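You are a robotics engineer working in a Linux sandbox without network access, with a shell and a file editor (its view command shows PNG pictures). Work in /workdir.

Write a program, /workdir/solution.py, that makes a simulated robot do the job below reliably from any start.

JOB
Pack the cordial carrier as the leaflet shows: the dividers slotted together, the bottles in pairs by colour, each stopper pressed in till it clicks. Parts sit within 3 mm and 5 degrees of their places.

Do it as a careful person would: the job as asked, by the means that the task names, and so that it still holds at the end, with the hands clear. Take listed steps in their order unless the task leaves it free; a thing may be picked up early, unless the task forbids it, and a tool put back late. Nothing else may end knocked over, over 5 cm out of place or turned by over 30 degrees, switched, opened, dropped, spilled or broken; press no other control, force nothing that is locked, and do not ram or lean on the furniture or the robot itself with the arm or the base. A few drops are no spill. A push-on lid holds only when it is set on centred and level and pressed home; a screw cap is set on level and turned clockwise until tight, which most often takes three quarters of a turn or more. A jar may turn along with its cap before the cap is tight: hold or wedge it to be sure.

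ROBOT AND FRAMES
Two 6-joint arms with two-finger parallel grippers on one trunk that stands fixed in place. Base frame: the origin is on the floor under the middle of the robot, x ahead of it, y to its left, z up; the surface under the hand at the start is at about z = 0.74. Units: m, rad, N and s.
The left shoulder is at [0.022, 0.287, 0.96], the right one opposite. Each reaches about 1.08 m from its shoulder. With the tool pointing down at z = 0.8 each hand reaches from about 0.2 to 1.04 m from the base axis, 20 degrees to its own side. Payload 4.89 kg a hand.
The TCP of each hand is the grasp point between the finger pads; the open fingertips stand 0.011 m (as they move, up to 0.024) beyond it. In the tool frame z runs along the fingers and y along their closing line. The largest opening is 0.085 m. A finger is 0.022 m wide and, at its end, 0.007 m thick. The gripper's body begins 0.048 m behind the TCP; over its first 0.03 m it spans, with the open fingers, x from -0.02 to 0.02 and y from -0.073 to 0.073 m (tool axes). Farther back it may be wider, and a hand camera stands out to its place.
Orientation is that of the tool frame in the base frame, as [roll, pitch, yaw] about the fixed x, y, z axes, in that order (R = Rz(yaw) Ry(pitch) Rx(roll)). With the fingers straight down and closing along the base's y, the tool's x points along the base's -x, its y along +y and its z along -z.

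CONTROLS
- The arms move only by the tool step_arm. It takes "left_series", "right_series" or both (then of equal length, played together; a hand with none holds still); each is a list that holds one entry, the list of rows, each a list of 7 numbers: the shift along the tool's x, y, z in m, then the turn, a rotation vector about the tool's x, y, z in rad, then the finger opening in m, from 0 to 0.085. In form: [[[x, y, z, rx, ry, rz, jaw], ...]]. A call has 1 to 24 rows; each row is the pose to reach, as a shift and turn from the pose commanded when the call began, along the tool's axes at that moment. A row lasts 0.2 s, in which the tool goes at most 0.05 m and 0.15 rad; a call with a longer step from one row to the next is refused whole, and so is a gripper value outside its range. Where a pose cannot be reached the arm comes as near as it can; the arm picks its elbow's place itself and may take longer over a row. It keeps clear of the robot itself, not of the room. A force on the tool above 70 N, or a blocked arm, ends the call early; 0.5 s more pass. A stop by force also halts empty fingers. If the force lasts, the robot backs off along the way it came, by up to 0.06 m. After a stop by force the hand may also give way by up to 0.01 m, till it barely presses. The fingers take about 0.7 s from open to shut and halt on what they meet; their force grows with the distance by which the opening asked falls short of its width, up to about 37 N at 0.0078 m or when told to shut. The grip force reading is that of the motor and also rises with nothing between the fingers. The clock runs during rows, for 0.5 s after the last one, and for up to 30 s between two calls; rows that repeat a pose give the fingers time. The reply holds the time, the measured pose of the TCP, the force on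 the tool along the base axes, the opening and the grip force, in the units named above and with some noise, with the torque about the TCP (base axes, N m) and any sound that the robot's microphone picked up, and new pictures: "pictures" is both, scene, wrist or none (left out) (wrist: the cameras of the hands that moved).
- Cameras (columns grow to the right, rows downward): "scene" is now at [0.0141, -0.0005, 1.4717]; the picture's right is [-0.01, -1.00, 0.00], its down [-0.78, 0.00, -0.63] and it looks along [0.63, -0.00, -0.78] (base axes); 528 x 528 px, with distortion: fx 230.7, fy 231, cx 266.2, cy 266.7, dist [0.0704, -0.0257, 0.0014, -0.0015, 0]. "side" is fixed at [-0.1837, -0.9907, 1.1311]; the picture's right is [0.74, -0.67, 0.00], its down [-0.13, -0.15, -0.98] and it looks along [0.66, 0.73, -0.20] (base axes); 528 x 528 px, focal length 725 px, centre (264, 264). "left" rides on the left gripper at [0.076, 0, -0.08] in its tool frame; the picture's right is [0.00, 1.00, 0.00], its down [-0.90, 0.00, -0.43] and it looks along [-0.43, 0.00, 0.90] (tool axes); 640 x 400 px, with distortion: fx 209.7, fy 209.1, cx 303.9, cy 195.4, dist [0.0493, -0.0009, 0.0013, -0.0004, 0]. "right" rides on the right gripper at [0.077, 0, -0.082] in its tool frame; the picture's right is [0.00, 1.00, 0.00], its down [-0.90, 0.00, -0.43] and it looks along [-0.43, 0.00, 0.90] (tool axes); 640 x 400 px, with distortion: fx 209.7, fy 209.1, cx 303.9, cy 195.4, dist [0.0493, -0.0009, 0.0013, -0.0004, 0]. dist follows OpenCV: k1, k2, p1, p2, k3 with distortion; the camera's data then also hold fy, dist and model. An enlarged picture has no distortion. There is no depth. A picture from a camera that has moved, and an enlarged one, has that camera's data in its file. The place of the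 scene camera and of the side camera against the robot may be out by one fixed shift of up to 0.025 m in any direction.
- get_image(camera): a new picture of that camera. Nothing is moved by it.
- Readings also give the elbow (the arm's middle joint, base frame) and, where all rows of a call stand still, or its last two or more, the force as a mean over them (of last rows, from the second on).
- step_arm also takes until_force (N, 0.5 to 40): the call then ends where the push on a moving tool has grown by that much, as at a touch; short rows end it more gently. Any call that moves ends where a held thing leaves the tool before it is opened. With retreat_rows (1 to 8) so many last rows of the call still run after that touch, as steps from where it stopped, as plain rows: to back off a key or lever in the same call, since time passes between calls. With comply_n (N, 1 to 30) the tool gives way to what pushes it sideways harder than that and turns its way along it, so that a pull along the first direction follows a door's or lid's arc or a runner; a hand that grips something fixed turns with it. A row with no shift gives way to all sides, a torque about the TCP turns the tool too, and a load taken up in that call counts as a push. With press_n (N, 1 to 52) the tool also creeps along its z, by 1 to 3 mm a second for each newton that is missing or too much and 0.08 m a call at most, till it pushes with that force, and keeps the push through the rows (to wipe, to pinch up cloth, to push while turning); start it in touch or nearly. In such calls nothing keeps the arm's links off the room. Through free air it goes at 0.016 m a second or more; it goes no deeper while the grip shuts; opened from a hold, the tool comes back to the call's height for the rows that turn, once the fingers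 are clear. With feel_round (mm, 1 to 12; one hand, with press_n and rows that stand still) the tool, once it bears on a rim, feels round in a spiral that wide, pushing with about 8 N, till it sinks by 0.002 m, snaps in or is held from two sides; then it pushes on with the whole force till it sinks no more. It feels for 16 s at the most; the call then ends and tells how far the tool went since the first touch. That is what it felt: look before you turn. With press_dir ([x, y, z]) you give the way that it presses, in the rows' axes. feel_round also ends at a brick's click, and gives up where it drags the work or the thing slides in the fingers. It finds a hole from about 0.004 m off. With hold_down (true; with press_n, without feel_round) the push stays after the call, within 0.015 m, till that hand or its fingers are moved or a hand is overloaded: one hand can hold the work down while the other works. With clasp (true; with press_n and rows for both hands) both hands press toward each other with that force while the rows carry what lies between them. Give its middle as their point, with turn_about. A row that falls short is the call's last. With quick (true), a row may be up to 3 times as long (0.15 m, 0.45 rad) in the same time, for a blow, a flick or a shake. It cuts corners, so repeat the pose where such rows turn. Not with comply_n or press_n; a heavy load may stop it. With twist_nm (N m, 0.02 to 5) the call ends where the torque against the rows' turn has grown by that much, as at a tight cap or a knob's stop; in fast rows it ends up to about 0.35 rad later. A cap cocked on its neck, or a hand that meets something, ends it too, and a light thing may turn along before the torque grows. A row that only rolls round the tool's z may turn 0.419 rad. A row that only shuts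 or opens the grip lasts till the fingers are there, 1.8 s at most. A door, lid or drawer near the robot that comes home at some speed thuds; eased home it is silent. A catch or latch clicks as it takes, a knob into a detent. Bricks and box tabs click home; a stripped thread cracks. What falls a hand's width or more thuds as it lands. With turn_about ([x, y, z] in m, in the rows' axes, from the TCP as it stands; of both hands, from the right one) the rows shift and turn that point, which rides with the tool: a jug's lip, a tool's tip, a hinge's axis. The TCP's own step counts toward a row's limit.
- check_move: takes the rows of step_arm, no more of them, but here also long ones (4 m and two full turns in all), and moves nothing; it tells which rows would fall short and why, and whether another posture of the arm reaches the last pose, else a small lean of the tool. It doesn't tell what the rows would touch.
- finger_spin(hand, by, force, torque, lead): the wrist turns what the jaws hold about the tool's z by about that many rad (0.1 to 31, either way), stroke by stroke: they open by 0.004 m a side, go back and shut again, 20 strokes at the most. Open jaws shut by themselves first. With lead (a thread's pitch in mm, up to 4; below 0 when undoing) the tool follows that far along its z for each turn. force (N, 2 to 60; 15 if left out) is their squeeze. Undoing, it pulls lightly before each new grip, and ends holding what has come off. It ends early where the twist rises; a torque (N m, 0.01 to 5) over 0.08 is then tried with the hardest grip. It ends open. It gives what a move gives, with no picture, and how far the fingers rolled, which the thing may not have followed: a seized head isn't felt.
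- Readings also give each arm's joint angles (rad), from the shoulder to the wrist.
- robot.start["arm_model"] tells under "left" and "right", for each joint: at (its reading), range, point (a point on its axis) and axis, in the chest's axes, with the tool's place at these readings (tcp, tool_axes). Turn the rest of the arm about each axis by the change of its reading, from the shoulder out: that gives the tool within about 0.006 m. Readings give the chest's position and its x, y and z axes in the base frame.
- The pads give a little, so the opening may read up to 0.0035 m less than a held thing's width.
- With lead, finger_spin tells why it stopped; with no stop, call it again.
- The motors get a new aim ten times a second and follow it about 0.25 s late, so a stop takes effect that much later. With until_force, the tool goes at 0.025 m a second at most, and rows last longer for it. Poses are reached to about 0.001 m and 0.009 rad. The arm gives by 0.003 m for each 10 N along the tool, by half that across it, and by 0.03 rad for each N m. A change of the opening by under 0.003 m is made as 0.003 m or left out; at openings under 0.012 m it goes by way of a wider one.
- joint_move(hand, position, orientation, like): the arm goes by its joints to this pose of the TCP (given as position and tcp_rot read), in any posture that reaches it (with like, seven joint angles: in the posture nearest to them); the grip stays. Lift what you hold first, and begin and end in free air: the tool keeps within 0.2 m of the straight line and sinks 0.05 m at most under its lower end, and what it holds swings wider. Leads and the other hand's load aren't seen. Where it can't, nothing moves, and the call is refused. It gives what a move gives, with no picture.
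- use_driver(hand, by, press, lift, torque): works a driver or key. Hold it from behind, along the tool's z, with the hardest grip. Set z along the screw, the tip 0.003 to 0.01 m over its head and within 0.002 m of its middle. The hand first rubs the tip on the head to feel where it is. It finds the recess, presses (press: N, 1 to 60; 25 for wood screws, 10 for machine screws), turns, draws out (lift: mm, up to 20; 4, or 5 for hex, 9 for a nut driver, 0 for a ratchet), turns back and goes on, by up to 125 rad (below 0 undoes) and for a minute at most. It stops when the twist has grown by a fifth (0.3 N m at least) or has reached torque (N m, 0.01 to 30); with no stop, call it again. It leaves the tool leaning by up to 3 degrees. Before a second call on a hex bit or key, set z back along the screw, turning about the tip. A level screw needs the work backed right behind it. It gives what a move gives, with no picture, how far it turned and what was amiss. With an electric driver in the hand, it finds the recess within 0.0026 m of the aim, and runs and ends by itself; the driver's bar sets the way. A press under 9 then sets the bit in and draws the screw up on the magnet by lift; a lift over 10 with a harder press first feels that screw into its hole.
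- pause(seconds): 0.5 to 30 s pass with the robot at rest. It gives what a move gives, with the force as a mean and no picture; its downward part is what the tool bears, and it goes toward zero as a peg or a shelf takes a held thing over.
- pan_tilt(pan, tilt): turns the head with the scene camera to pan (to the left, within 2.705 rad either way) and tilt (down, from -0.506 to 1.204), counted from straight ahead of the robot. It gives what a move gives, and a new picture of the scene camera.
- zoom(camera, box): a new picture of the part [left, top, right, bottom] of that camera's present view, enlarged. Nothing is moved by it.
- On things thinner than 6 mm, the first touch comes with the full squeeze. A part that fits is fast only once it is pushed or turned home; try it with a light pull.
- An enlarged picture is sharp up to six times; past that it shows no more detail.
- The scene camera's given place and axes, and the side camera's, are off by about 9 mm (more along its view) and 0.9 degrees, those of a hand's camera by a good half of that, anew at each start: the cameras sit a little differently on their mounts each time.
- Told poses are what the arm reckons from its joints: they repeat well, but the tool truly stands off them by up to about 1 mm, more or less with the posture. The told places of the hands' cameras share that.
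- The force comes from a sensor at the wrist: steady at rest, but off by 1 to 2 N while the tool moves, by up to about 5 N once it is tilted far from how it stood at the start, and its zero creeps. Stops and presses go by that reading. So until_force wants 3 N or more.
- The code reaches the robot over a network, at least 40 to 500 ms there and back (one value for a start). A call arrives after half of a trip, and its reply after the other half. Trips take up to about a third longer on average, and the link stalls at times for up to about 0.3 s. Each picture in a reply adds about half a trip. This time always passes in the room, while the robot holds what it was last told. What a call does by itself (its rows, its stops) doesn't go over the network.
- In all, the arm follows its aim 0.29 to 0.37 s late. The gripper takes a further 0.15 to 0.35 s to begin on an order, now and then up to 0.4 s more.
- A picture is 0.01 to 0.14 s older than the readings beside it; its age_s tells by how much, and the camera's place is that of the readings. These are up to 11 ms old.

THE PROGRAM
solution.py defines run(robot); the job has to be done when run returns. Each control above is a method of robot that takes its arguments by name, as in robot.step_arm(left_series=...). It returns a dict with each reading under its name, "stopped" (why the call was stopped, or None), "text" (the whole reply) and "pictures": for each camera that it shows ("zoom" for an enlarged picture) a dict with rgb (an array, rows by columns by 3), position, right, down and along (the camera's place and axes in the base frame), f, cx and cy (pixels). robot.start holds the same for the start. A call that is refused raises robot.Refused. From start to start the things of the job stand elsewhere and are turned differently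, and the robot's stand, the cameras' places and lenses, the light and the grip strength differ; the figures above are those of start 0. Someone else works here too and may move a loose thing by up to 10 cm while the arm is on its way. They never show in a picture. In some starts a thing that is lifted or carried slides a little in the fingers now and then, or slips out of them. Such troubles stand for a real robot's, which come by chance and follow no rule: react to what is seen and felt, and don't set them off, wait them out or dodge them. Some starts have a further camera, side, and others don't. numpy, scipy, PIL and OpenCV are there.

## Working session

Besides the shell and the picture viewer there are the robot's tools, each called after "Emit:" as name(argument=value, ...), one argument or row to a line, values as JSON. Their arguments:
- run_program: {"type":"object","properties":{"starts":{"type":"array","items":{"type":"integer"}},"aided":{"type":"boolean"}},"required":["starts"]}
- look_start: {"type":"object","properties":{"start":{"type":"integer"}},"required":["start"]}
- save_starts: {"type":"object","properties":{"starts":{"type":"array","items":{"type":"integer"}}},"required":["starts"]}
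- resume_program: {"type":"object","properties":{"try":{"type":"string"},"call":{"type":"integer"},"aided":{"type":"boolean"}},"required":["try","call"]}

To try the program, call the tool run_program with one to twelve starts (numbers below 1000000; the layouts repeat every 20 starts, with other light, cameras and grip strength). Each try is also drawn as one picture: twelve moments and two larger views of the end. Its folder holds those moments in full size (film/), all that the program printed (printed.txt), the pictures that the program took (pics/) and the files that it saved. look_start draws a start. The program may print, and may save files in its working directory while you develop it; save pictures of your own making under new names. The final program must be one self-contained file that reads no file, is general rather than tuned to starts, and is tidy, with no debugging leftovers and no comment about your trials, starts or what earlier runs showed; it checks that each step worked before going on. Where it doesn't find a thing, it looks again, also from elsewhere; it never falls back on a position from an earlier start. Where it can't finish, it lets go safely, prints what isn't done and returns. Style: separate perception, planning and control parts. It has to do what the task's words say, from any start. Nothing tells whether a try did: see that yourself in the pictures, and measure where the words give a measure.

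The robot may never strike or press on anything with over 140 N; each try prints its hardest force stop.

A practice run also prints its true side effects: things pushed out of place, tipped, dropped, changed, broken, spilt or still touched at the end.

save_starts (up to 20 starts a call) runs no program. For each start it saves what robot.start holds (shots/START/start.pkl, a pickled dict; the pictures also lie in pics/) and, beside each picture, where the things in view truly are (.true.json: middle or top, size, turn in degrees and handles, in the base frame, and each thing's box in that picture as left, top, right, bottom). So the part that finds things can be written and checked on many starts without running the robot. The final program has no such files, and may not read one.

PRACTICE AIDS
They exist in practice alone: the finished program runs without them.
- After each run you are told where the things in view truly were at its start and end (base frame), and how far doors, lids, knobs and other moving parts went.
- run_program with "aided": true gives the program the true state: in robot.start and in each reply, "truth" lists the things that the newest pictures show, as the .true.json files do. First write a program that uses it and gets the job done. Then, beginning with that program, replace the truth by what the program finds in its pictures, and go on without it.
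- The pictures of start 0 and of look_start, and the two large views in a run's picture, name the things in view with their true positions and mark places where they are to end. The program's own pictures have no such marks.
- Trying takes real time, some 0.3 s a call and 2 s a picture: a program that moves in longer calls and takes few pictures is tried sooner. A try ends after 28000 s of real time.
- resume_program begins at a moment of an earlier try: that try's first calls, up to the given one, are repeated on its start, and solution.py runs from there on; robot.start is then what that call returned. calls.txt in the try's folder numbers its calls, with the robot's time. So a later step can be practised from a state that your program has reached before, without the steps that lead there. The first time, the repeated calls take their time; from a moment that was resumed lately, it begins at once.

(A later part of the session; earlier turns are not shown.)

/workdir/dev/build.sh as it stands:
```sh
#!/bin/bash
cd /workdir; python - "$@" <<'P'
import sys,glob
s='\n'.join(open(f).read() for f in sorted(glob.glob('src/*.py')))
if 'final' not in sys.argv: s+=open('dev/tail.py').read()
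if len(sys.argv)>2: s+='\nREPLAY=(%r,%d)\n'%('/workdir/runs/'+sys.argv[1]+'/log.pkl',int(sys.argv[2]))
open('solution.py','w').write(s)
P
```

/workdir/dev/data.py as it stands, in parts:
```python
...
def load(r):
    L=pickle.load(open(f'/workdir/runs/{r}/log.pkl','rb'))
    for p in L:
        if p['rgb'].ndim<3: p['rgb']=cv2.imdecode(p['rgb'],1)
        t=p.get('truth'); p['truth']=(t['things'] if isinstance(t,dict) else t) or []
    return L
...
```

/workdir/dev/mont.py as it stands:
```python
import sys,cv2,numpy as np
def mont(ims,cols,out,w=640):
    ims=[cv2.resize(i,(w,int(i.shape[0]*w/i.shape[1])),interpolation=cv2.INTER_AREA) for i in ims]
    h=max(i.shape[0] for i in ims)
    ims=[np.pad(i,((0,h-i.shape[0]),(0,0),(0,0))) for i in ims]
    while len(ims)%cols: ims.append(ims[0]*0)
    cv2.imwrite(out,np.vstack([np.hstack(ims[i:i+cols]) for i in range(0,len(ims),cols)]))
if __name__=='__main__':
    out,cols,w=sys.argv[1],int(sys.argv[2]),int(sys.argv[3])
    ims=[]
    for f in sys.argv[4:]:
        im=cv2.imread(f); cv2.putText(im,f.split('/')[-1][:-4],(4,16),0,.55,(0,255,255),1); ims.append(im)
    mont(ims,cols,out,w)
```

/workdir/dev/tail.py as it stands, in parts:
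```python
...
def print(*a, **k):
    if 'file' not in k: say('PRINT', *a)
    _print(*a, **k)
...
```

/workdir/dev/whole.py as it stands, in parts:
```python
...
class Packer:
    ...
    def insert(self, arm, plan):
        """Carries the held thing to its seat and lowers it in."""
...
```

View /workdir/runs/030_start214/film.png

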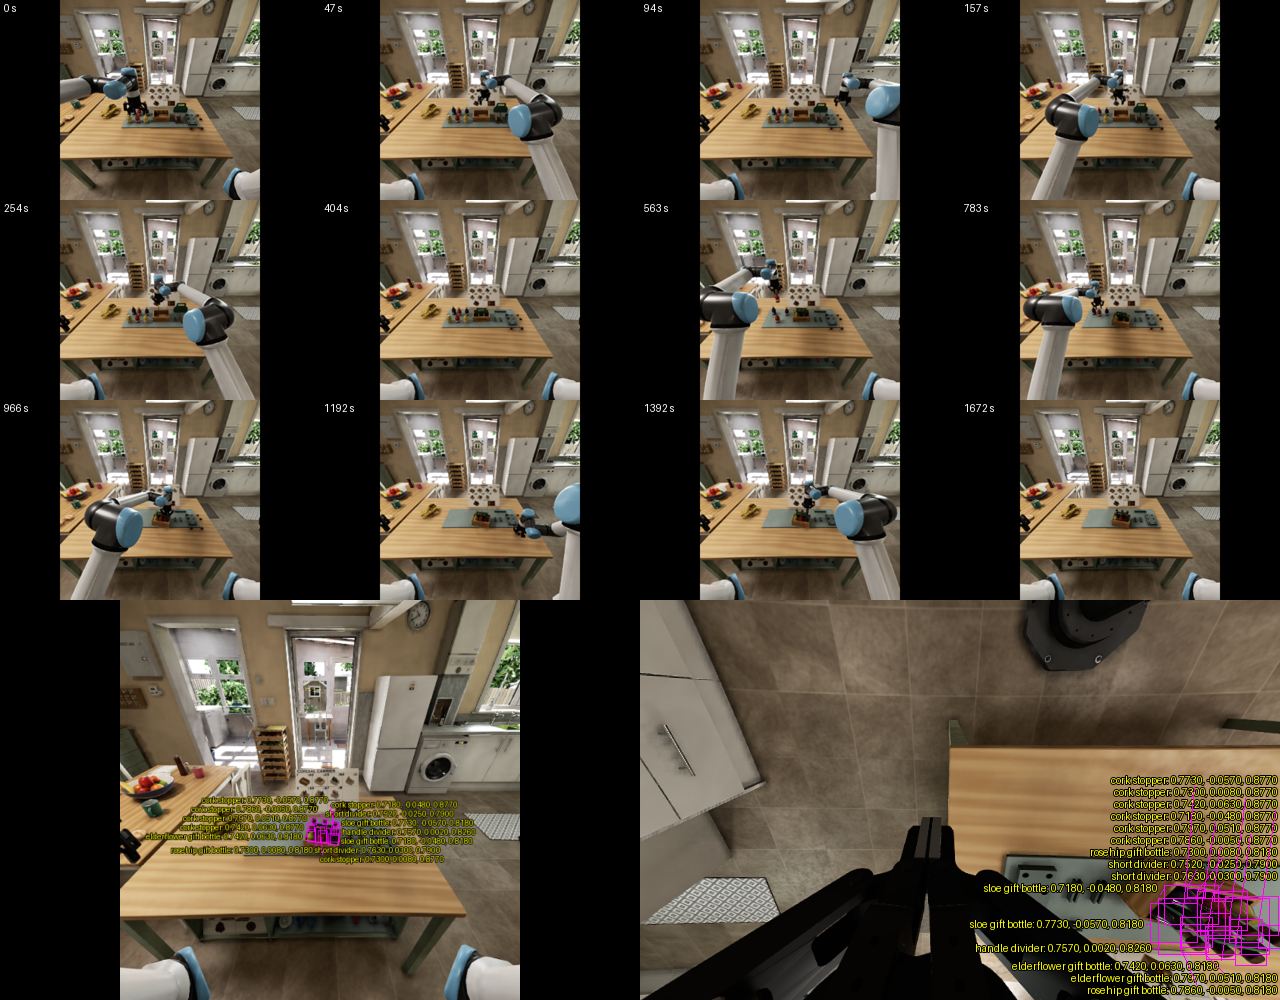

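```bash
cd /workdir; ls runs/030_start214 runs/030_start214/film; ls runs/030_start214/pics | wc -l; cat runs/030_start214/printed.txt; sed -n 1,5p runs/030_start214/calls.txt | cut -c1-250; cat dev/calls.py dev/pv.py
```

```text
runs/030_start214:
calls.txt
film
film.png
pics
printed.txt
solution.py

runs/030_start214/film:
00_0s.png
01_47s.png
02_94s.png
03_157s.png
04_254s.png
05_404s.png
06_563s.png
07_783s.png
08_966s.png
09_1192s.png
10_1392s.png
11_1672s.png
456
far red bottle: its place is not to be seen
stopper of the far yellow bottle: the stopper is no longer where it was
The carrier is packed.
1 1.4 s step_arm
2 5.3 s step_arm
3 6.8 s step_arm
4 8.7 s step_arm
5 9.2 s get_image
import sys,pickle,numpy as np
from scipy.spatial.transform import Rotation as R
np.set_printoptions(suppress=True,precision=3,linewidth=220)
L=pickle.load(open('/workdir/runs/'+sys.argv[1]+'/log.pkl','rb')); a,b=int(sys.argv[2]),int(sys.argv[3]); D=np.diag([-1.,1,-1])
last=None
for i,(n,kw,r) in enumerate(L[:b+1]):
    if i>=a:
        if n=='step_arm':
            h='left' if 'left_series' in kw else 'right'; rows=np.array(kw[h+'_series'][0]); R0=R.from_euler('xyz',last[h+'_tcp_rot']); aim=last[h+'_position']+R0.apply(rows[-1,:3]); Ra=R0*R.from_rotvec(rows[-1,3:6])
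            e=lambda X:R.from_matrix(X.as_matrix()@D).as_euler('ZYX',degrees=True).round(1)
            print(i,h[0],len(rows),kw.get('until_force',''),'aim',aim,e(Ra),'err',((r[h+'_position']-aim)*1000).round(1),'%.1f'%np.degrees((Ra.inv()*R.from_euler('xyz',r[h+'_tcp_rot'])).magnitude()),'w%.0f'%(r[h+'_width']*1000),'F',np.round(r[h+'_contact_force']),np.round(r[h+'_joint angles'],2) if len(sys.argv)>4 else '',(r['stopped'] or '')[:17],[x[:200] for x in r['text'].split('\n') if not x.startswith(('time','left_','right_','chest','head','stopped','truth'))] or '')
        else: print(i,n,kw)
    if 'left_position' in r: last=r
"""pv.py cols width RUN:i RUN:i ... -> pics/a.png (pictures of calls)"""
import sys,pickle,cv2; sys.path.insert(0,'/workdir/dev')
from mont import mont
Ls={}; ims=[]
for a in sys.argv[3:]:
    if ':' in a: run,a=a.split(':')
    if run not in Ls: Ls={run:pickle.load(open('/workdir/runs/'+run+'/log.pkl','rb'))}
    for p in Ls[run][int(a)][2]['pictures'].values():
        im=cv2.imdecode(p['rgb'],1)[...,::-1].copy()
        if im.shape[0]==im.shape[1]: im=cv2.copyMakeBorder(im,0,0,0,int(im.shape[0]*.6),0)
        cv2.putText(im,a,(4,24),0,.9,(0,255,255),2); ims.append(im)
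mont(ims,int(sys.argv[1]),'/workdir/pics/a.png',int(sys.argv[2]))
```

```bash
cd /workdir/runs/030_start214 && awk '$2>545 && $2<790' calls.txt | awk '{printf "%s:%s:%s  ", $1,$2,substr($4,1,4)} END{print ""}'; ls pics | grep png | awk -F_ '{print}' | sed -n '85,135p' | tr '\n' ' '; cat /workdir/dev/mont.py
```

```text
269:547.3:step  270:549.1:step  271:549.6:zoom  272:551.7:step  273:556.8:step  274:558.9:step  275:560.9:step  276:563.4:step  277:566.3:step  278:566.8:zoom  279:567.6:zoom  280:568.4:zoom  281:571.5:step  282:573.5:step  283:574.0:zoom  284:574.8:zoom  285:577.1:zoom  286:577.8:zoom  287:578.6:get_  288:579.4:zoom  289:580.2:zoom  290:582.6:step  291:584.1:step  292:586.2:step  293:587.9:step  294:588.4:zoom  295:589.2:zoom  296:591.7:zoom  297:592.4:zoom  298:593.2:get_  299:594.0:zoom  300:594.9:zoom  301:595.7:zoom  302:597.9:step  303:601.0:step  304:603.4:step  305:603.9:zoom  306:604.6:zoom  307:608.4:step  308:610.1:step  309:612.2:step  310:612.7:zoom  311:613.5:zoom  312:616.7:step  313:618.3:step  314:619.8:step  315:623.5:step  316:625.6:step  317:627.9:step  318:630.2:step  319:632.3:step  320:634.7:step  321:635.2:zoom  322:637.0:step  323:639.8:step  324:640.5:zoom  325:646.0:step  326:647.7:step  327:648.2:zoom  328:649.0:zoom  329:649.7:zoom  330:650.5:zoom  331:652.4:step  332:654.5:step  333:655.0:zoom  334:655.9:zoom  335:656.6:zoom  336:657.4:zoom  337:662.4:step  338:664.5:step  339:666.5:step  340:666.9:zoom  341:668.9:step  342:670.5:step  343:672.1:step  344:677.0:step  345:678.5:step  346:680.0:step  347:681.6:step  348:683.6:step  349:685.3:step  350:687.8:step  351:690.9:step  352:691.4:zoom  353:692.2:zoom  354:693.0:get_  355:693.8:zoom  356:694.7:zoom  357:695.4:zoom  358:696.2:zoom  359:696.9:zoom  360:700.3:step  361:702.2:step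  362:702.7:zoom  363:703.5:zoom  364:706.6:zoom  365:707.4:zoom  366:708.1:get_  367:708.9:zoom  368:709.8:zoom  369:712.1:step  370:713.7:step  371:715.2:step  372:716.7:step  373:722.4:step  374:726.0:step  375:727.5:step  376:729.8:step  377:732.1:step  378:732.5:zoom  379:734.7:step  380:736.2:step  381:741.1:step  382:742.6:step  383:744.1:step  384:746.0:step  385:747.5:step  386:749.0:step  387:750.6:step  388:752.1:step  389:753.6:step  390:755.1:step  391:756.6:step  392:758.8:step  393:760.4:step  394:762.5:step  395:764.8:step  396:765.3:zoom  397:767.6:step  398:770.8:step  399:772.5:step  400:773.0:zoom  401:775.1:step  402:776.6:step  403:778.1:step  404:783.1:step  405:785.0:step  406:787.0:step  407:789.5:step  
285_zoom.png 286_zoom.png 287_zoom.png 295_zoom.png 309_zoom.png 313_zoom.png 321_zoom.png 322_zoom.png 323_zoom.png 326_zoom.png 327_zoom.png 328_zoom.png 329_zoom.png 330_left.png 331_zoom.png 332_zoom.png 337_zoom.png 338_zoom.png 339_zoom.png 340_zoom.png 341_left.png 343_zoom.png 344_zoom.png 345_zoom.png 349_zoom.png 350_zoom.png 354_zoom.png 355_zoom.png 366_zoom.png 369_zoom.png 372_zoom.png 373_zoom.png 374_zoom.png 375_zoom.png 378_zoom.png 379_zoom.png 380_zoom.png 381_zoom.png 386_zoom.png 398_zoom.png 399_zoom.png 400_left.png 401_zoom.png 402_zoom.png 403_zoom.png 404_zoom.png 405_zoom.png 409_zoom.png 410_zoom.png 411_zoom.png 412_zoom.png import sys,cv2,numpy as np
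def mont(ims,cols,out,w=640):
    ims=[cv2.resize(i,(w,int(i.shape[0]*w/i.shape[1])),interpolation=cv2.INTER_AREA) for i in ims]
    h=max(i.shape[0] for i in ims)
    ims=[np.pad(i,((0,h-i.shape[0]),(0,0),(0,0))) for i in ims]
    while len(ims)%cols: ims.append(ims[0]*0)
    cv2.imwrite(out,np.vstack([np.hstack(ims[i:i+cols]) for i in range(0,len(ims),cols)]))
if __name__=='__main__':
    out,cols,w=sys.argv[1],int(sys.argv[2]),int(sys.argv[3])
    ims=[]
    for f in sys.argv[4:]:
        im=cv2.imread(f); cv2.putText(im,f.split('/')[-1][:-4],(4,16),0,.55,(0,255,255),1); ims.append(im)
    mont(ims,cols,out,w)
```

```bash
cd /workdir/runs/030_start214 && python - <<'E'
import glob,json,re
calls=[l.split() for l in open('calls.txt')]
pc=[(int(c[0]),c[1],c[3]) for c in calls if c[3] in('zoom','get_image','pan_tilt')]
P=sorted(glob.glob('pics/*.png'),key=lambda f:int(f[5:].split('_')[0]))
P=[p for p in P if not p.startswith('pics/000')]
print(len(pc),len(P))
import pickle
m={c[0]:(c[1],p) for c,p in zip(pc,P)}
pickle.dump(m,open('/tmp/m.pkl','wb'))
print({k:v for k,v in m.items() if 255<k<315})
E
cat pics/330_left.json | head -c 600
```

```text
224 224
{267: ('541.9', 'pics/309_zoom.png'), 271: ('549.6', 'pics/313_zoom.png'), 278: ('566.8', 'pics/321_zoom.png'), 279: ('567.6', 'pics/322_zoom.png'), 280: ('568.4', 'pics/323_zoom.png'), 283: ('574.0', 'pics/326_zoom.png'), 284: ('574.8', 'pics/327_zoom.png'), 285: ('577.1', 'pics/328_zoom.png'), 286: ('577.8', 'pics/329_zoom.png'), 287: ('578.6', 'pics/330_left.png'), 288: ('579.4', 'pics/331_zoom.png'), 289: ('580.2', 'pics/332_zoom.png'), 294: ('588.4', 'pics/337_zoom.png'), 295: ('589.2', 'pics/338_zoom.png'), 296: ('591.7', 'pics/339_zoom.png'), 297: ('592.4', 'pics/340_zoom.png'), 298: ('593.2', 'pics/341_left.png'),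 299: ('594.0', 'pics/343_zoom.png'), 300: ('594.9', 'pics/344_zoom.png'), 301: ('595.7', 'pics/345_zoom.png'), 305: ('603.9', 'pics/349_zoom.png'), 306: ('604.6', 'pics/350_zoom.png'), 310: ('612.7', 'pics/354_zoom.png'), 311: ('613.5', 'pics/355_zoom.png')}
{"position": [0.7685, 0.0004, 1.0461], "right": [-0.0173, 0.9998, -0.0006], "down": [0.8529, 0.0151, 0.5219], "along": [0.5218, 0.0084, -0.853], "f": 209.7, "cx": 303.9, "cy": 195.4, "fy": 209.1, "dist": [0.0493, -0.0009, 0.0013, -0.0004, 0], "model": "radial", "age_s": 0.045}
```

```bash
cd /workdir/runs/030_start214 && python - <<'E'
import pickle,cv2,sys
sys.path.insert(0,'/workdir/dev')
from mont import mont
m=pickle.load(open('/tmp/m.pkl','rb'))
ims=[]
for k in (271,278,279,280,283,284,285,286,287,288,289,294,295,296,297,298,299,300,301,305):
    im=cv2.imread(m[k][1])
    if im.shape[0]==im.shape[1]: im=cv2.copyMakeBorder(im,0,0,0,int(im.shape[0]*.6),0)
    im=cv2.resize(im,(640,400)); cv2.putText(im,'%d %ss'%(k,m[k][0]),(4,30),0,1,(0,255,255),2); ims.append(im)
mont(ims,4,'/workdir/pics/a.png',400)
E
```

```text
(no output)
```

View /workdir/pics/a.png

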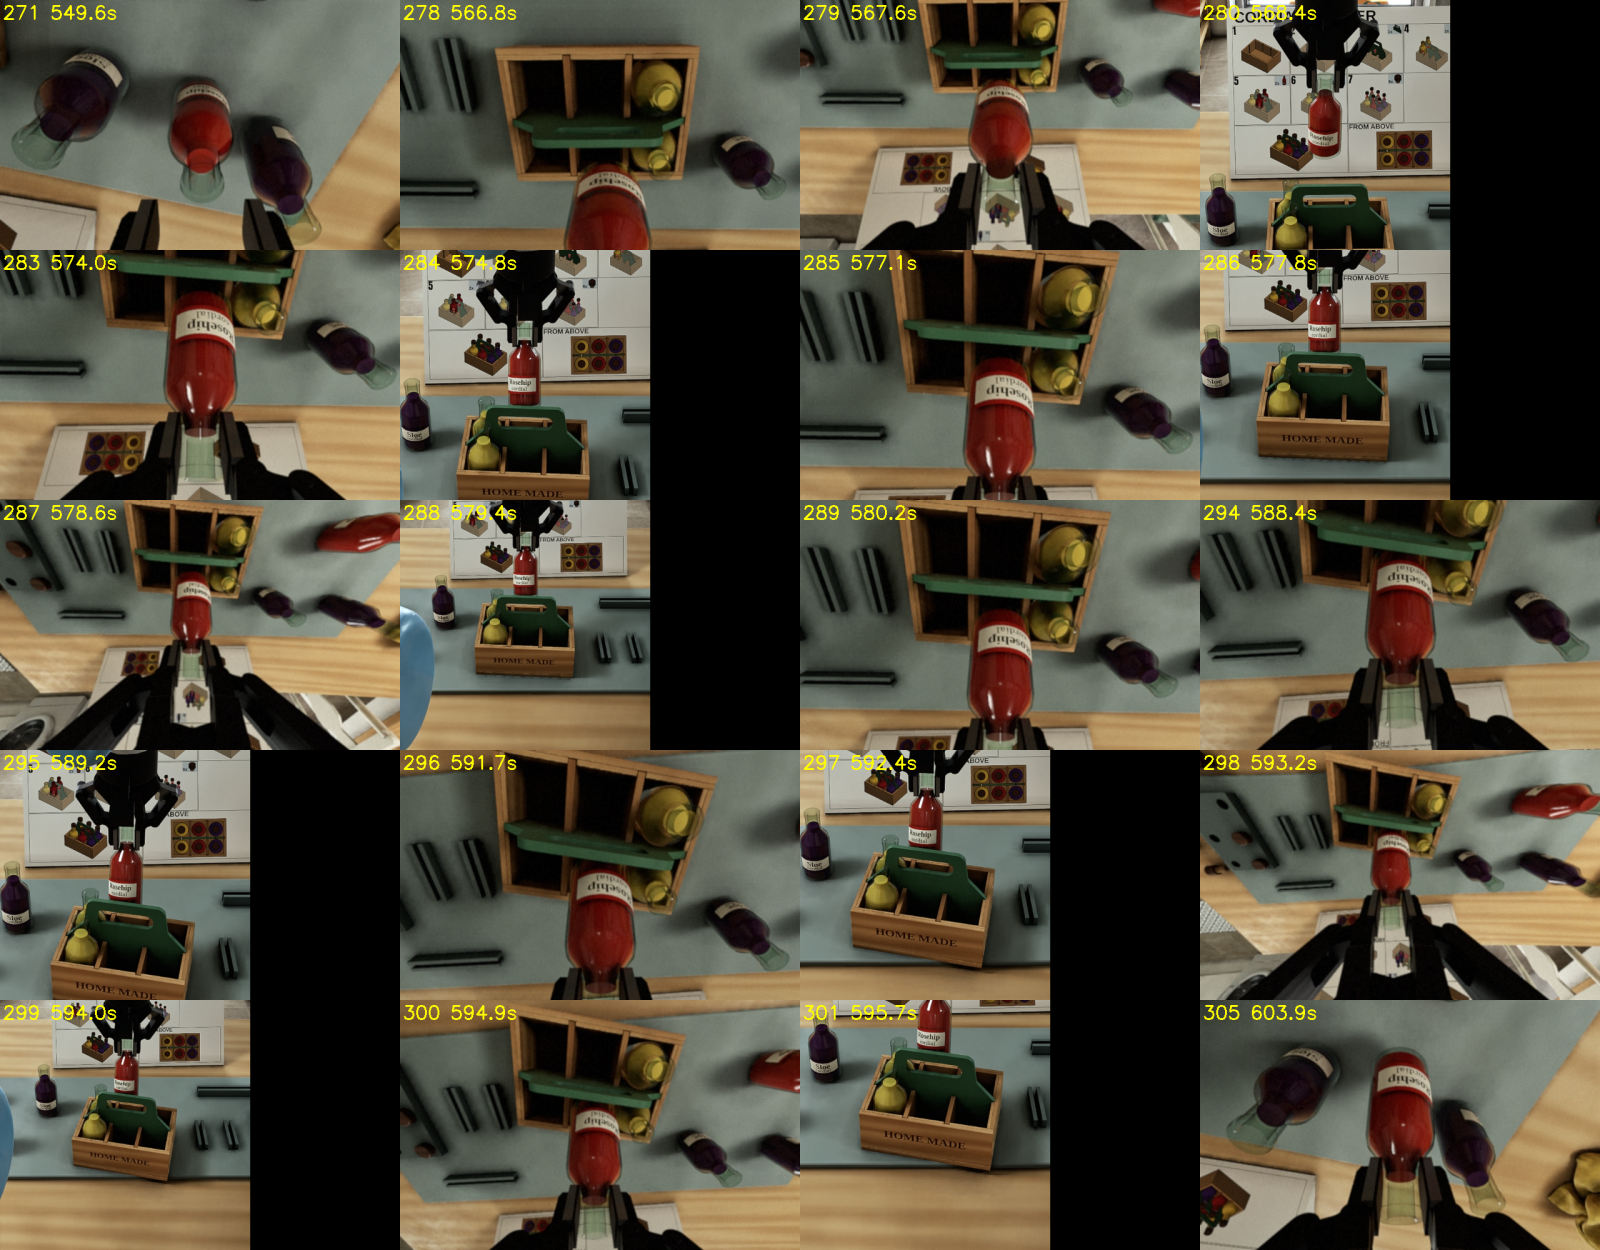

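```bash
cd /workdir && bash dev/build.sh && cd runs/030_start214 && python - <<'E'
import pickle,json,numpy as np
m=pickle.load(open('/tmp/m.pkl','rb'))
for k in (267,271,278,279,283,285,287,289,294,296,298,300,305):
    j=json.load(open(m[k][1][:-4]+'.json'))
    print(k,j['position'],j['along'],j['right'],j['f'])
E
sed -n 60,200p /workdir/dev/tail.py
```

```text
267 [0.7173, 0.0772, 1.007] [0.4131, -0.1104, -0.904] [0.2504, 0.9681, -0.0038] 1014.2
271 [0.7781, 0.2264, 0.9893] [0.5297, 0.1517, -0.8345] [-0.2704, 0.9627, 0.0033] 465.4
278 [0.75, 0.0078, 1.1319] [0.5524, 0.0085, -0.8335] [-0.0101, 0.9999, 0.0034] 491.0
279 [0.75, 0.0079, 1.1318] [0.5524, 0.0083, -0.8335] [-0.0099, 0.9999, 0.0034] 364.2
283 [0.7681, 0.0004, 1.046] [0.5221, 0.0083, -0.8528] [-0.0173, 0.9998, -0.0007] 369.0
285 [0.7685, 0.0004, 1.0461] [0.5218, 0.0084, -0.853] [-0.0173, 0.9998, -0.0006] 363.8
287 [0.7685, 0.0004, 1.0461] [0.5218, 0.0084, -0.853] [-0.0173, 0.9998, -0.0006] 209.7
289 [0.7685, 0.0004, 1.0461] [0.5218, 0.0084, -0.853] [-0.0173, 0.9998, -0.0006] 334.6
294 [0.7256, 0.0053, 1.0418] [0.5263, -0.036, -0.8496] [0.0634, 0.998, -0.003] 361.4
296 [0.7256, 0.0053, 1.0417] [0.5257, -0.0357, -0.8499] [0.0636, 0.998, -0.0026] 361.4
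298 [0.7256, 0.0053, 1.0418] [0.5255, -0.0357, -0.8501] [0.0636, 0.998, -0.0026] 209.7
300 [0.7256, 0.0053, 1.0418] [0.5253, -0.0357, -0.8502] [0.0637, 0.998, -0.0025] 283.4
305 [0.7818, 0.2288, 0.9625] [0.54, 0.1522, -0.8279] [-0.2691, 0.9631, 0.0016] 351.1
_wrap(None, 'find_mat', lambda r, *a: '%.2f %s %s' % (r.score, _r(r.pose[:3, 3] * 1000), _ang(r.pose)))
_wrap(None, 'find_carrier', lambda r, *a: _err(r) + _ang(r.pose))
_wrap(None, 'search', lambda r, k, *a: k.name + ' ' + ' '.join('%.2f' % t.score for t in r))
_wrap(None, 'find_again', lambda r, t, v, *a: not _IN[0] and _err(r) + ' moved' + _r((r.middle - t.middle) * 1000) + ' fill %.2f' % fill(r, v))
_wrap(None, 'find_in_hand', lambda r, t, h, *a: _err(r) + ' slid' + _r((r.middle - t.middle) @ h[:3, :3] * 1000) + _r(angles(inverse(h) @ r.pose @ inverse(t.pose) @ h) / DEG))
_wrap(None, 'plan_step', lambda p, l, w, s: s.name + (' NONE' if not p else ' %s%s %s>%s cost %.1f' % (p.side, '' if p.seat else ' DETOUR', _ang(p.start @ p.grasp.pose), _ang(p.goal @ p.grasp.pose), p.cost)))
_wrap(Scout, 'calibrate', lambda r, s, side, first: '%s %s %s mount %s drift %s mat %s' % (side, _err(s.world.carrier), _r(angles(s.world.carrier.pose) / DEG), _r(s.crew.arms[side].camera.mount[:3, 3] * 1000), _r(s.crew.arms[side].camera.drift * 1000), _r(s.world.mat.pose[:3, 3] * 1000)))
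_wrap(Scout, 'check_carrier', lambda r, s, a: ('' if r else 'UNSEEN ') + _err(s.world.carrier) + _r(angles(s.world.carrier.pose)[:1] / DEG))
_wrap(Scout, 'survey', lambda r, s, side, *a: side + ' ' + str(dict(Counter(t.kind.name[:6] for t in s.world.loose))) + ' clutter %d' % len(s.world.clutter[side]))
def _mouth(r, s, arm, seat):
    if not r: return 'UNSEEN'
    t = s.world.thing_in(seat); X = _T[0] or []; c = [x for x in X if x['name'].startswith('bottle carrier')]; b = [x for x in X if 'gift' in x['name']]
    m = '%s off%s' % (seat.name[:9].replace(' ', '_'), _r((s.world.packed[seat] - seat.pose)[:2, 3] * 1000))
    if c and b: m += ' true' + _r(((np.array(min(b, key=lambda x: length(x['centre'] - t.middle))['centre']) - c[0]['centre']) - seat.pose[:3, 3])[:2] * 1000)
    return m + (' held' if arm.load else ' free')
_wrap(Scout, 'check_mouth', _mouth)
_wrap(Packer, 'lower', lambda r, s, arm, hand, d: '%s %s' % (r, _r((arm.pose - hand)[:3, 3] * 1000)))
_wrap(Arm, 'feel', lambda r, a, g, f, *x: f > 10 and '%s %s F%s' % (r, f, a.link.readings[a.name + '_contact_force']))
_rec = recognise; _IN = [0]
def recognise(kind, spot, levels, views, reach, hiding=()):
    _IN[0] = 1; r = _rec(kind, spot, levels, views, reach, hiding); _IN[0] = 0
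    if isinstance(views, tuple): say('examine', _err(r))
    return r
_CASES = []; _DEPTH = [0]
def _plain(x):
    if isinstance(x, View):
        k = x.__dict__.get('_png')
        if k is None: k = x._png = cv2.imencode('.png', x.rgb)[1]
        return ('V', k, x.focal, x.centre, x.told, dict(vars(x.camera)), _plain(x.fingers))
    if isinstance(x, Solid): return ('S', x.corners)
    if isinstance(x, Kind): return ('K', x.name)
    if isinstance(x, Thing): return ('T', x.kind.name, x.pose, x.score)
    if isinstance(x, World): return ('W', _plain(x.mat), _plain(x.carrier), _plain(x.loose), {s.name: p for s, p in x.packed.items()}, {k: _plain(v) for k, v in x.clutter.items()})
    if isinstance(x, Seat): return ('E', x.name)
    if isinstance(x, (list, tuple)): return [_plain(y) for y in x]
    if isinstance(x, dict): return None
    return x
def _keep(name, f):
    def g(*a, **k):
        if not _DEPTH[0]: _CASES.append(dict(f=name, n=len(_LOG), args=_plain(a), truth=_T[0]))
        _DEPTH[0] += 1
        try: return f(*a, **k)
        finally: _DEPTH[0] -= 1
    return g
for _n in 'recognise find_again find_in_hand search find_clutter find_carrier plan_step refine'.split(): globals()[_n] = _keep(_n, globals()[_n])
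_print = print
def print(*a, **k):
    if 'file' not in k: say('PRINT', *a)
    _print(*a, **k)
_run = run
REPLAY = None
def run(robot):
    old = _pk.load(open(REPLAY[0], 'rb')) if REPLAY else None
    t0 = _time.process_time()
    try: _run(_Proxy(robot, old, REPLAY and REPLAY[1]))
    except _End: pass
    except Exception: say(_tb.format_exc()); _print(_tb.format_exc()[-600:])
    finally:
        say('cpu %.0f' % (_time.process_time() - t0))
        if robot: _pk.dump(_LOG, open('log.pkl', 'wb')); _pk.dump(_CASES, open('cases.pkl', 'wb'))
```

Emit:
run_program(
  starts=[214],
  aided=true,
)

```text
start 214: the program ran to its end; ended at 1246 s after 602 calls; force stops 0; side effects: none; picture: runs/031_start214/film.png
truly, at the start (base frame, m): short divider middle [0.79, -0.15, 0.782], turned 0.0 degrees; short divider middle [0.79, -0.21, 0.782], turned 0.0 degrees; handle divider middle [0.925, -0.23, 0.818], turned -90.0 degrees; elderflower gift bottle middle [0.76, 0.34, 0.81], turned -90.0 degrees; elderflower gift bottle middle [0.76, 0.17, 0.81], turned -90.0 degrees; rosehip gift bottle middle [0.76, 0.255, 0.81], turned -90.0 degrees; rosehip gift bottle middle [0.87, 0.255, 0.81], turned -90.0 degrees; sloe gift bottle middle [0.888, 0.323, 0.81], turned -135.0 degrees; sloe gift bottle middle [0.87, 0.17, 0.81], turned -90.0 degrees; cork stopper middle [0.671, -0.398, 0.754], turned 97.0 degrees; cork stopper middle [0.67, -0.293, 0.754], turned -124.0 degrees; cork stopper middle [0.805, -0.441, 0.752], turned -173.0 degrees; cork stopper middle [0.79, -0.291, 0.769], turned -90.0 degrees; cork stopper middle [0.868, -0.421, 0.751], turned 27.0 degrees; cork stopper middle [0.848, -0.291, 0.769], turned -90.0 degrees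; bottle carrier middle [0.82, 0.005, 0.786], turned -90.0 degrees
truly, at the end (base frame, m): short divider middle [0.821, 0.034, 0.79], turned 0.0 degrees; short divider middle [0.822, -0.023, 0.79], turned 0.0 degrees; handle divider middle [0.822, 0.006, 0.826], turned -90.0 degrees; elderflower gift bottle middle [0.793, 0.062, 0.818], turned -103.0 degrees; elderflower gift bottle middle [0.849, 0.062, 0.818], turned -92.0 degrees; rosehip gift bottle middle [0.848, 0.004, 0.818], turned -106.0 degrees; rosehip gift bottle middle [0.794, 0.005, 0.818], turned -103.0 degrees; sloe gift bottle middle [0.792, -0.052, 0.818], turned -162.0 degrees; sloe gift bottle middle [0.848, -0.051, 0.818], turned -107.0 degrees; cork stopper middle [0.848, 0.004, 0.877], turned 100.0 degrees; cork stopper middle [0.849, 0.062, 0.877], turned -93.0 degrees; cork stopper middle [0.792, -0.052, 0.877], turned 148.0 degrees; cork stopper middle [0.848, -0.051, 0.877], turned -76.0 degrees; cork stopper middle [0.794, 0.005, 0.877], turned 164.0 degrees; cork stopper middle [0.793, 0.062, 0.877], turned -61.0 degrees
The carrier is packed.
```

```bash
cd /workdir && cat > dev/probe.py <<'E'
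import numpy as np
def run(robot):
    s = robot.start
    print({k: s[k] for k in ('time', 'left_position', 'left_tcp_rot', 'left_contact_force', 'left_width', 'stopped') if k in s})
    r = robot.get_image(camera='scene')
    t = r['truth']; t = t['things'] if isinstance(t, dict) else t
    for x in t:
        if x['name'].startswith(('bottle carrier', 'rosehip', 'handle')): print(x['name'], x['centre'], x['yaw'], x.get('tilt'))
E
cp dev/probe.py solution.py; python - <<'E'
import pickle
L=open('/workdir/runs/031_start214/log.txt').read().split('\n')
i=[k for k,l in enumerate(L) if 'far red bottle' in l][0]
print('\n'.join(l[:200] for l in L[i:i+12]))
E
```

```text
251 510 plan_step far red bottle left [15.0,-8.0,0.0]>[0.0,-8.0,0.0] cost 0.7 
255 517 find_again red bo 0.58 [760.7,255.7,810.9] t0 ERR[0.7,0.7,0.9] T0 moved[-0.7,0.2,-0.2] fill 0.63 
267 542 check_carrier carrie 0.80 [821.8,5.7,787.0] t0 ERR[0.8,0.7,1.0] T0[0.2] 
269 542 find_in_hand red bo 0.65 [840.0,12.9,998.7] t0 ERR[1.0,0.9,0.7] T0 slid[0.4,-0.4,-0.3][0.0,-0.1,-0.0] 
273 548 find_in_hand red bo 0.67 [856.7,6.3,907.6] t1 ERR[1.7,1.3,-0.4] T0 slid[0.1,0.2,-0.8][0.0,1.2,-0.1] 
274 548 check_carrier carrie 0.92 [821.9,6.0,787.0] t0 ERR[0.9,1.0,1.0] T0[0.0] 
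280 568 lower True [-1.0,-0.4,-1.2] 
284 574 find_again red bo 0.90 [848.1,5.5,819.0] t0 ERR[0.1,1.5,1.0] T0 moved[-1.8,-0.5,-0.0] fill 0.08 
284 574 check_mouth far_red_b off[-1.8,-0.5] true[-1.0,-1.0] free 
284 574 plan_step near red bottle left [13.0,-0.0,0.0]>[0.0,-0.0,0.0] cost 0.1 
288 582 find_again red bo 0.64 [870.5,255.8,811.0] t0 ERR[0.5,0.8,1.0] T0 moved[-0.6,1.0,-0.0] fill 0.65 
297 602 check_carrier carrie 0.93 [821.5,5.7,787.0] t0 ERR[0.5,0.7,1.0] T0[0.1] 
```

Emit:
resume_program(
  try="030_start214",
  call=280,
  aided=true,
)

```text
start 214: the program ran to its end; ended at 570 s after 1 calls; force stops 0; side effects: gift bottle3 is still touched; picture: runs/032_start214/film.png
truly, at the start (base frame, m): short divider middle [0.79, -0.15, 0.782], turned 0.0 degrees; short divider middle [0.79, -0.21, 0.782], turned 0.0 degrees; handle divider middle [0.925, -0.23, 0.818], turned -90.0 degrees; elderflower gift bottle middle [0.76, 0.34, 0.81], turned -90.0 degrees; elderflower gift bottle middle [0.76, 0.17, 0.81], turned -90.0 degrees; rosehip gift bottle middle [0.76, 0.255, 0.81], turned -90.0 degrees; rosehip gift bottle middle [0.87, 0.255, 0.81], turned -90.0 degrees; sloe gift bottle middle [0.888, 0.323, 0.81], turned -135.0 degrees; sloe gift bottle middle [0.87, 0.17, 0.81], turned -90.0 degrees; cork stopper middle [0.671, -0.398, 0.754], turned 97.0 degrees; cork stopper middle [0.67, -0.293, 0.754], turned -124.0 degrees; cork stopper middle [0.805, -0.441, 0.752], turned -173.0 degrees; cork stopper middle [0.79, -0.291, 0.769], turned -90.0 degrees; cork stopper middle [0.868, -0.421, 0.751], turned 27.0 degrees; cork stopper middle [0.848, -0.291, 0.769], turned -90.0 degrees; bottle carrier middle [0.82,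 0.005, 0.786], turned -90.0 degrees
truly, at the end (base frame, m): short divider middle [0.821, 0.031, 0.79], turned 1.0 degrees; short divider middle [0.822, -0.024, 0.79], turned 1.0 degrees; handle divider middle [0.821, 0.004, 0.826], turned -89.0 degrees; elderflower gift bottle middle [0.792, 0.059, 0.818], turned -117.0 degrees; elderflower gift bottle middle [0.848, 0.06, 0.818], turned -91.0 degrees; rosehip gift bottle middle [0.76, 0.255, 0.81], turned -90.0 degrees; rosehip gift bottle middle [0.84, 0.011, 0.998], turned -105.0 degrees; sloe gift bottle middle [0.888, 0.323, 0.81], turned -135.0 degrees; sloe gift bottle middle [0.87, 0.17, 0.81], turned -90.0 degrees; cork stopper middle [0.671, -0.398, 0.754], turned 97.0 degrees; cork stopper middle [0.67, -0.293, 0.754], turned -124.0 degrees; cork stopper middle [0.805, -0.441, 0.752], turned -173.0 degrees; cork stopper middle [0.79, -0.291, 0.769], turned -90.0 degrees; cork stopper middle [0.868, -0.421, 0.751], turned 27.0 degrees; cork stopper middle [0.848, -0.291, 0.769], turned -90.0 degrees; bottle carrier middle [0.821, 0.004, 0.786], turned -89.0 degrees
{'time': 568.4, 'left_position': [0.838, 0.0098, 1.0612], 'left_tcp_rot': [3.138, 0.14, -3.131], 'left_contact_force': [-0.4, 0.4, -2.6], 'left_width': 0.0228, 'stopped': None}
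handle divider [0.821, 0.004, 0.826] -89.0 0
rosehip gift bottle [0.76, 0.255, 0.81] -90.0 0
rosehip gift bottle [0.84, 0.011, 0.998] -105.0 1
bottle carrier [0.821, 0.004, 0.786] -89.0 0
```

Emit:
resume_program(
  try="030_start214",
  call=281,
  aided=true,
)

```text
start 214: the program ran to its end; ended at 572 s after 1 calls; force stops 0; side effects: gift bottle3 is still touched; picture: runs/033_start214/film.png
truly, at the start (base frame, m): short divider middle [0.79, -0.15, 0.782], turned 0.0 degrees; short divider middle [0.79, -0.21, 0.782], turned 0.0 degrees; handle divider middle [0.925, -0.23, 0.818], turned -90.0 degrees; elderflower gift bottle middle [0.76, 0.34, 0.81], turned -90.0 degrees; elderflower gift bottle middle [0.76, 0.17, 0.81], turned -90.0 degrees; rosehip gift bottle middle [0.76, 0.255, 0.81], turned -90.0 degrees; rosehip gift bottle middle [0.87, 0.255, 0.81], turned -90.0 degrees; sloe gift bottle middle [0.888, 0.323, 0.81], turned -135.0 degrees; sloe gift bottle middle [0.87, 0.17, 0.81], turned -90.0 degrees; cork stopper middle [0.671, -0.398, 0.754], turned 97.0 degrees; cork stopper middle [0.67, -0.293, 0.754], turned -124.0 degrees; cork stopper middle [0.805, -0.441, 0.752], turned -173.0 degrees; cork stopper middle [0.79, -0.291, 0.769], turned -90.0 degrees; cork stopper middle [0.868, -0.421, 0.751], turned 27.0 degrees; cork stopper middle [0.848, -0.291, 0.769], turned -90.0 degrees; bottle carrier middle [0.82, 0.005, 0.786], turned -90.0 degrees
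truly, at the end (base frame, m): short divider middle [0.821, 0.031, 0.79], turned 1.0 degrees; short divider middle [0.822, -0.024, 0.79], turned 1.0 degrees; handle divider middle [0.821, 0.004, 0.826], turned -89.0 degrees; elderflower gift bottle middle [0.792, 0.059, 0.818], turned -117.0 degrees; elderflower gift bottle middle [0.848, 0.06, 0.818], turned -91.0 degrees; rosehip gift bottle middle [0.76, 0.255, 0.81], turned -90.0 degrees; rosehip gift bottle middle [0.829, 0.012, 0.998], turned -105.0 degrees; sloe gift bottle middle [0.888, 0.323, 0.81], turned -135.0 degrees; sloe gift bottle middle [0.87, 0.17, 0.81], turned -90.0 degrees; cork stopper middle [0.671, -0.398, 0.754], turned 97.0 degrees; cork stopper middle [0.67, -0.293, 0.754], turned -124.0 degrees; cork stopper middle [0.805, -0.441, 0.752], turned -173.0 degrees; cork stopper middle [0.79, -0.291, 0.769], turned -90.0 degrees; cork stopper middle [0.868, -0.421, 0.751], turned 27.0 degrees; cork stopper middle [0.848, -0.291, 0.769], turned -90.0 degrees; bottle carrier middle [0.821, 0.004, 0.786], turned -89.0 degrees
{'time': 571.5, 'left_position': [0.8295, 0.0116, 1.0612], 'left_tcp_rot': [3.136, 0.105, -3.131], 'left_contact_force': [-0.2, 0.6, -2.6], 'left_width': 0.0228, 'stopped': None}
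handle divider [0.821, 0.004, 0.826] -89.0 0
rosehip gift bottle [0.76, 0.255, 0.81] -90.0 0
rosehip gift bottle [0.829, 0.012, 0.998] -105.0 2
bottle carrier [0.821, 0.004, 0.786] -89.0 0
```

Emit:
resume_program(
  try="030_start214",
  call=282,
  aided=true,
)

```text
start 214: the program ran to its end; ended at 574 s after 1 calls; force stops 0; side effects: gift bottle3 is still touched; picture: runs/034_start214/film.png
truly, at the start (base frame, m): short divider middle [0.79, -0.15, 0.782], turned 0.0 degrees; short divider middle [0.79, -0.21, 0.782], turned 0.0 degrees; handle divider middle [0.925, -0.23, 0.818], turned -90.0 degrees; elderflower gift bottle middle [0.76, 0.34, 0.81], turned -90.0 degrees; elderflower gift bottle middle [0.76, 0.17, 0.81], turned -90.0 degrees; rosehip gift bottle middle [0.76, 0.255, 0.81], turned -90.0 degrees; rosehip gift bottle middle [0.87, 0.255, 0.81], turned -90.0 degrees; sloe gift bottle middle [0.888, 0.323, 0.81], turned -135.0 degrees; sloe gift bottle middle [0.87, 0.17, 0.81], turned -90.0 degrees; cork stopper middle [0.671, -0.398, 0.754], turned 97.0 degrees; cork stopper middle [0.67, -0.293, 0.754], turned -124.0 degrees; cork stopper middle [0.805, -0.441, 0.752], turned -173.0 degrees; cork stopper middle [0.79, -0.291, 0.769], turned -90.0 degrees; cork stopper middle [0.868, -0.421, 0.751], turned 27.0 degrees; cork stopper middle [0.848, -0.291, 0.769], turned -90.0 degrees; bottle carrier middle [0.82, 0.005, 0.786], turned -90.0 degrees
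truly, at the end (base frame, m): short divider middle [0.787, 0.031, 0.79], turned -3.0 degrees; short divider middle [0.784, -0.026, 0.79], turned -3.0 degrees; handle divider middle [0.784, 0.002, 0.826], turned -93.0 degrees; elderflower gift bottle middle [0.761, 0.059, 0.818], turned -121.0 degrees; elderflower gift bottle middle [0.817, 0.057, 0.818], turned -95.0 degrees; rosehip gift bottle middle [0.76, 0.255, 0.81], turned -90.0 degrees; rosehip gift bottle middle [0.84, 0.003, 0.923], turned -109.0 degrees; sloe gift bottle middle [0.888, 0.323, 0.81], turned -135.0 degrees; sloe gift bottle middle [0.87, 0.17, 0.81], turned -90.0 degrees; cork stopper middle [0.671, -0.398, 0.754], turned 97.0 degrees; cork stopper middle [0.67, -0.293, 0.754], turned -124.0 degrees; cork stopper middle [0.805, -0.441, 0.752], turned -173.0 degrees; cork stopper middle [0.79, -0.291, 0.769], turned -90.0 degrees; cork stopper middle [0.868, -0.421, 0.751], turned 27.0 degrees; cork stopper middle [0.848, -0.291, 0.769], turned -90.0 degrees; bottle carrier middle [0.785, 0.003, 0.786], turned -93.0 degrees
{'time': 573.5, 'left_position': [0.8537, 0.0022, 0.9735], 'left_tcp_rot': [-3.14, 0.107, -3.123], 'left_contact_force': [-1.1, 0.1, -1.6], 'left_width': 0.022, 'stopped': None}
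handle divider [0.784, 0.002, 0.826] -93.0 1
rosehip gift bottle [0.76, 0.255, 0.81] -90.0 0
rosehip gift bottle [0.84, 0.003, 0.923] -109.0 30
bottle carrier [0.785, 0.003, 0.786] -93.0 0
```

```bash
cd /workdir && cp dev/final_v2.py solution.py && cat dev/lib.py && cat dev/p5.py && cat dev/p1.py
```

```text
import sys,glob; sys.path.insert(0,'/workdir/dev')
from data import *
SRC='\n'.join(open(f).read() for f in sorted(glob.glob('/workdir/src/*.py')))
import os
if open('/workdir/dev/whole.py').read()!=SRC:
    open(f'/tmp/w{os.getpid()}','w').write(SRC); os.system(f'cp /tmp/w{os.getpid()} /workdir/dev/w{os.getpid()} && mv /workdir/dev/w{os.getpid()} /workdir/dev/whole.py')
from whole import *
from mont import mont
import time
np.set_printoptions(suppress=True,precision=2,linewidth=200)
def hand_of(p): q=p['pose']; return frame(q[:3],*q[3:])
def mkview(p,cams):
    H=hand_of(p); return View(p,cams[p['hand']],[(s,H) for s in finger_solids(p['width'])])
def overlay(v,things,crop=None):
    im=v.rgb[...,::-1].copy()
    for t,col in zip(things,[(0,255,0),(255,255,0),(255,0,255)]*20):
        for s in [s for s,c in t.kind.looks]+list(t.kind.glass):
            pts,n=outline(v,s,t.pose); ok=v.sees(pts,[(o,t.pose) for o,_ in t.kind.looks if o is not s])
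            for u in v.project(pts[ok]): cv2.circle(im,(int(round(u[0]*16)),int(round(u[1]*16))),14,col,-1,cv2.LINE_AA,4)
    return im
KINDS={'short':SHORT,'handle':HANDLE,'elder':ELDERFLOWER,'rose':ROSEHIP,'sloe':SLOE,'cork':STOPPER,'bottle carrier':CARRIER}
def kind_of(x):
    for k,v in KINDS.items():
        if x['name'].startswith(k): return v
def centre(t): return transform(t.pose,[0,0,t.kind.height/2])
def true_thing(x):
    k=kind_of(x); yaw=x['yaw']*DEG+(np.pi/2 if k is CARRIER else 0)
    return Thing(k,frame(np.array(x['centre'])-[0,0,k.height/2],yaw))
def nearest_truth(T,t):
    c=[x for x in T if kind_of(x) is t.kind]
    return min(c,key=lambda x:length(np.array(x['centre'])-centre(t))) if c else None
from lib import *
import cases as C, p1
_,L=p1.build(2)
f=lambda a:'%d/%d'%tuple(np.round(angles(a)[:2]/DEG))
for n in map(int,sys.argv[2:]):
    c=C.cases(sys.argv[1],'plan_step',n)[0]; _,w,seat=c['args']
    print(n,'mat z %.1f'%(w.mat.pose[2,3]*1000))
    for t in list(w.loose):
        z0=t.pose.copy(); out=[]
        for dz in (-1.2,1.2):
            t.pose=raised(z0,dz*MM); t.pose=w.settled(t).pose; p=plan_detour(L,w,t)
            out.append('NONE' if not p else '%s %s>%s t%d %.0f'%(p.side[0],f(p.start@p.grasp.pose),f(p.goal@p.grasp.pose),round(tilt(p.goal)/DEG),p.cost))
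        t.pose=z0; print('  ',(t.middle*1000).round(1),round(tilt(t.pose)/DEG),' | '.join(out),flush=True)
from lib import *
import pickle,os
os.chdir('/workdir'); sys.path.insert(0,'/workdir'); from tt import things
def build(s):
    T=things(s); st=pickle.load(open(f'shots/{s}/start.pkl','rb'))
    h=[x for x in T if x['name']=='handle divider'][0]['centre']; o=np.array([h[0]-.105,h[1]+.235,.751])
    w=World(); w.mat=Thing(MAT,frame(o+[.02,0,0])); w.carrier=Thing(CARRIER,frame(o))
    rng=np.random.default_rng(s)
    for x in T:
        k=kind_of(x)
        if k and k is not CARRIER:
            P=frame(yaw=x['yaw']*DEG,pitch=0)
            if x['tilt']: P=frame(yaw=(np.pi/2 if k.glass else (x['yaw']+(90 if rng.random()<.5 else -90))*DEG),pitch=x['tilt']*DEG)
            P=shifted(P,np.array(x['centre'])-transform(P,[0,0,k.height/2])); w.loose.append(Thing(k,P))
    rim=np.array([[o[0]+.108+.09*np.cos(a),o[1]+.605+.10*np.sin(a)] for a in np.arange(8)*np.pi/4])
    w.clutter={'left':[Solid(np.vstack([np.c_[rim+k*(rim.mean(0)-rim),np.full(8,.74+z)] for k,z in((0,0),(0,.015),(.4,.065))])/MM)]}
    chest=frame(st['chest position'])
    return w,{h:Linkage(st['arm_model'][h],chest) for h in('right','left')}
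if __name__=='__main__':
  for s in map(int,sys.argv[1:]):
    w,L=build(s); out=[]; t0=time.time()
    for step in leaflet():
        for seat in step:
            for k in range(4):
                p=plan_step(L,w,seat)
                if not p: out.append('NONE:'+seat.name); w.packed[seat]=inverse(w.carrier.pose)@w.place_of(seat); break
                a,b=p.start@p.grasp.pose,p.goal@p.grasp.pose; f=lambda a:'%d/%d'%tuple(np.round(angles(a)[:2]/DEG))
                out.append(f"{seat.kind.name[:2]}{p.side[0].upper()}{'' if p.seat else '*'}({f(a)}>{f(b)}{'n' if p.opening-p.grasp.width<.01 else ''} {p.cost:.0f})")
                w.loose.remove(p.thing)
                if p.seat:
                    w.packed[seat]=inverse(w.carrier.pose)@p.goal
                    if seat.kind is STOPPER:
                        q=plan_press(L[p.side],b,transform(p.goal,[0,0,.0275]),w.solids(without=seat)); out[-1]+='p'+('NONE' if q is None else '%d'%np.round(angles(q)[1]/DEG))
                    break
                w.loose.append(Thing(seat.kind,p.goal))
    print(s,w.carrier.pose[:2,3],'%.0fs'%(time.time()-t0),' '.join(out))
```

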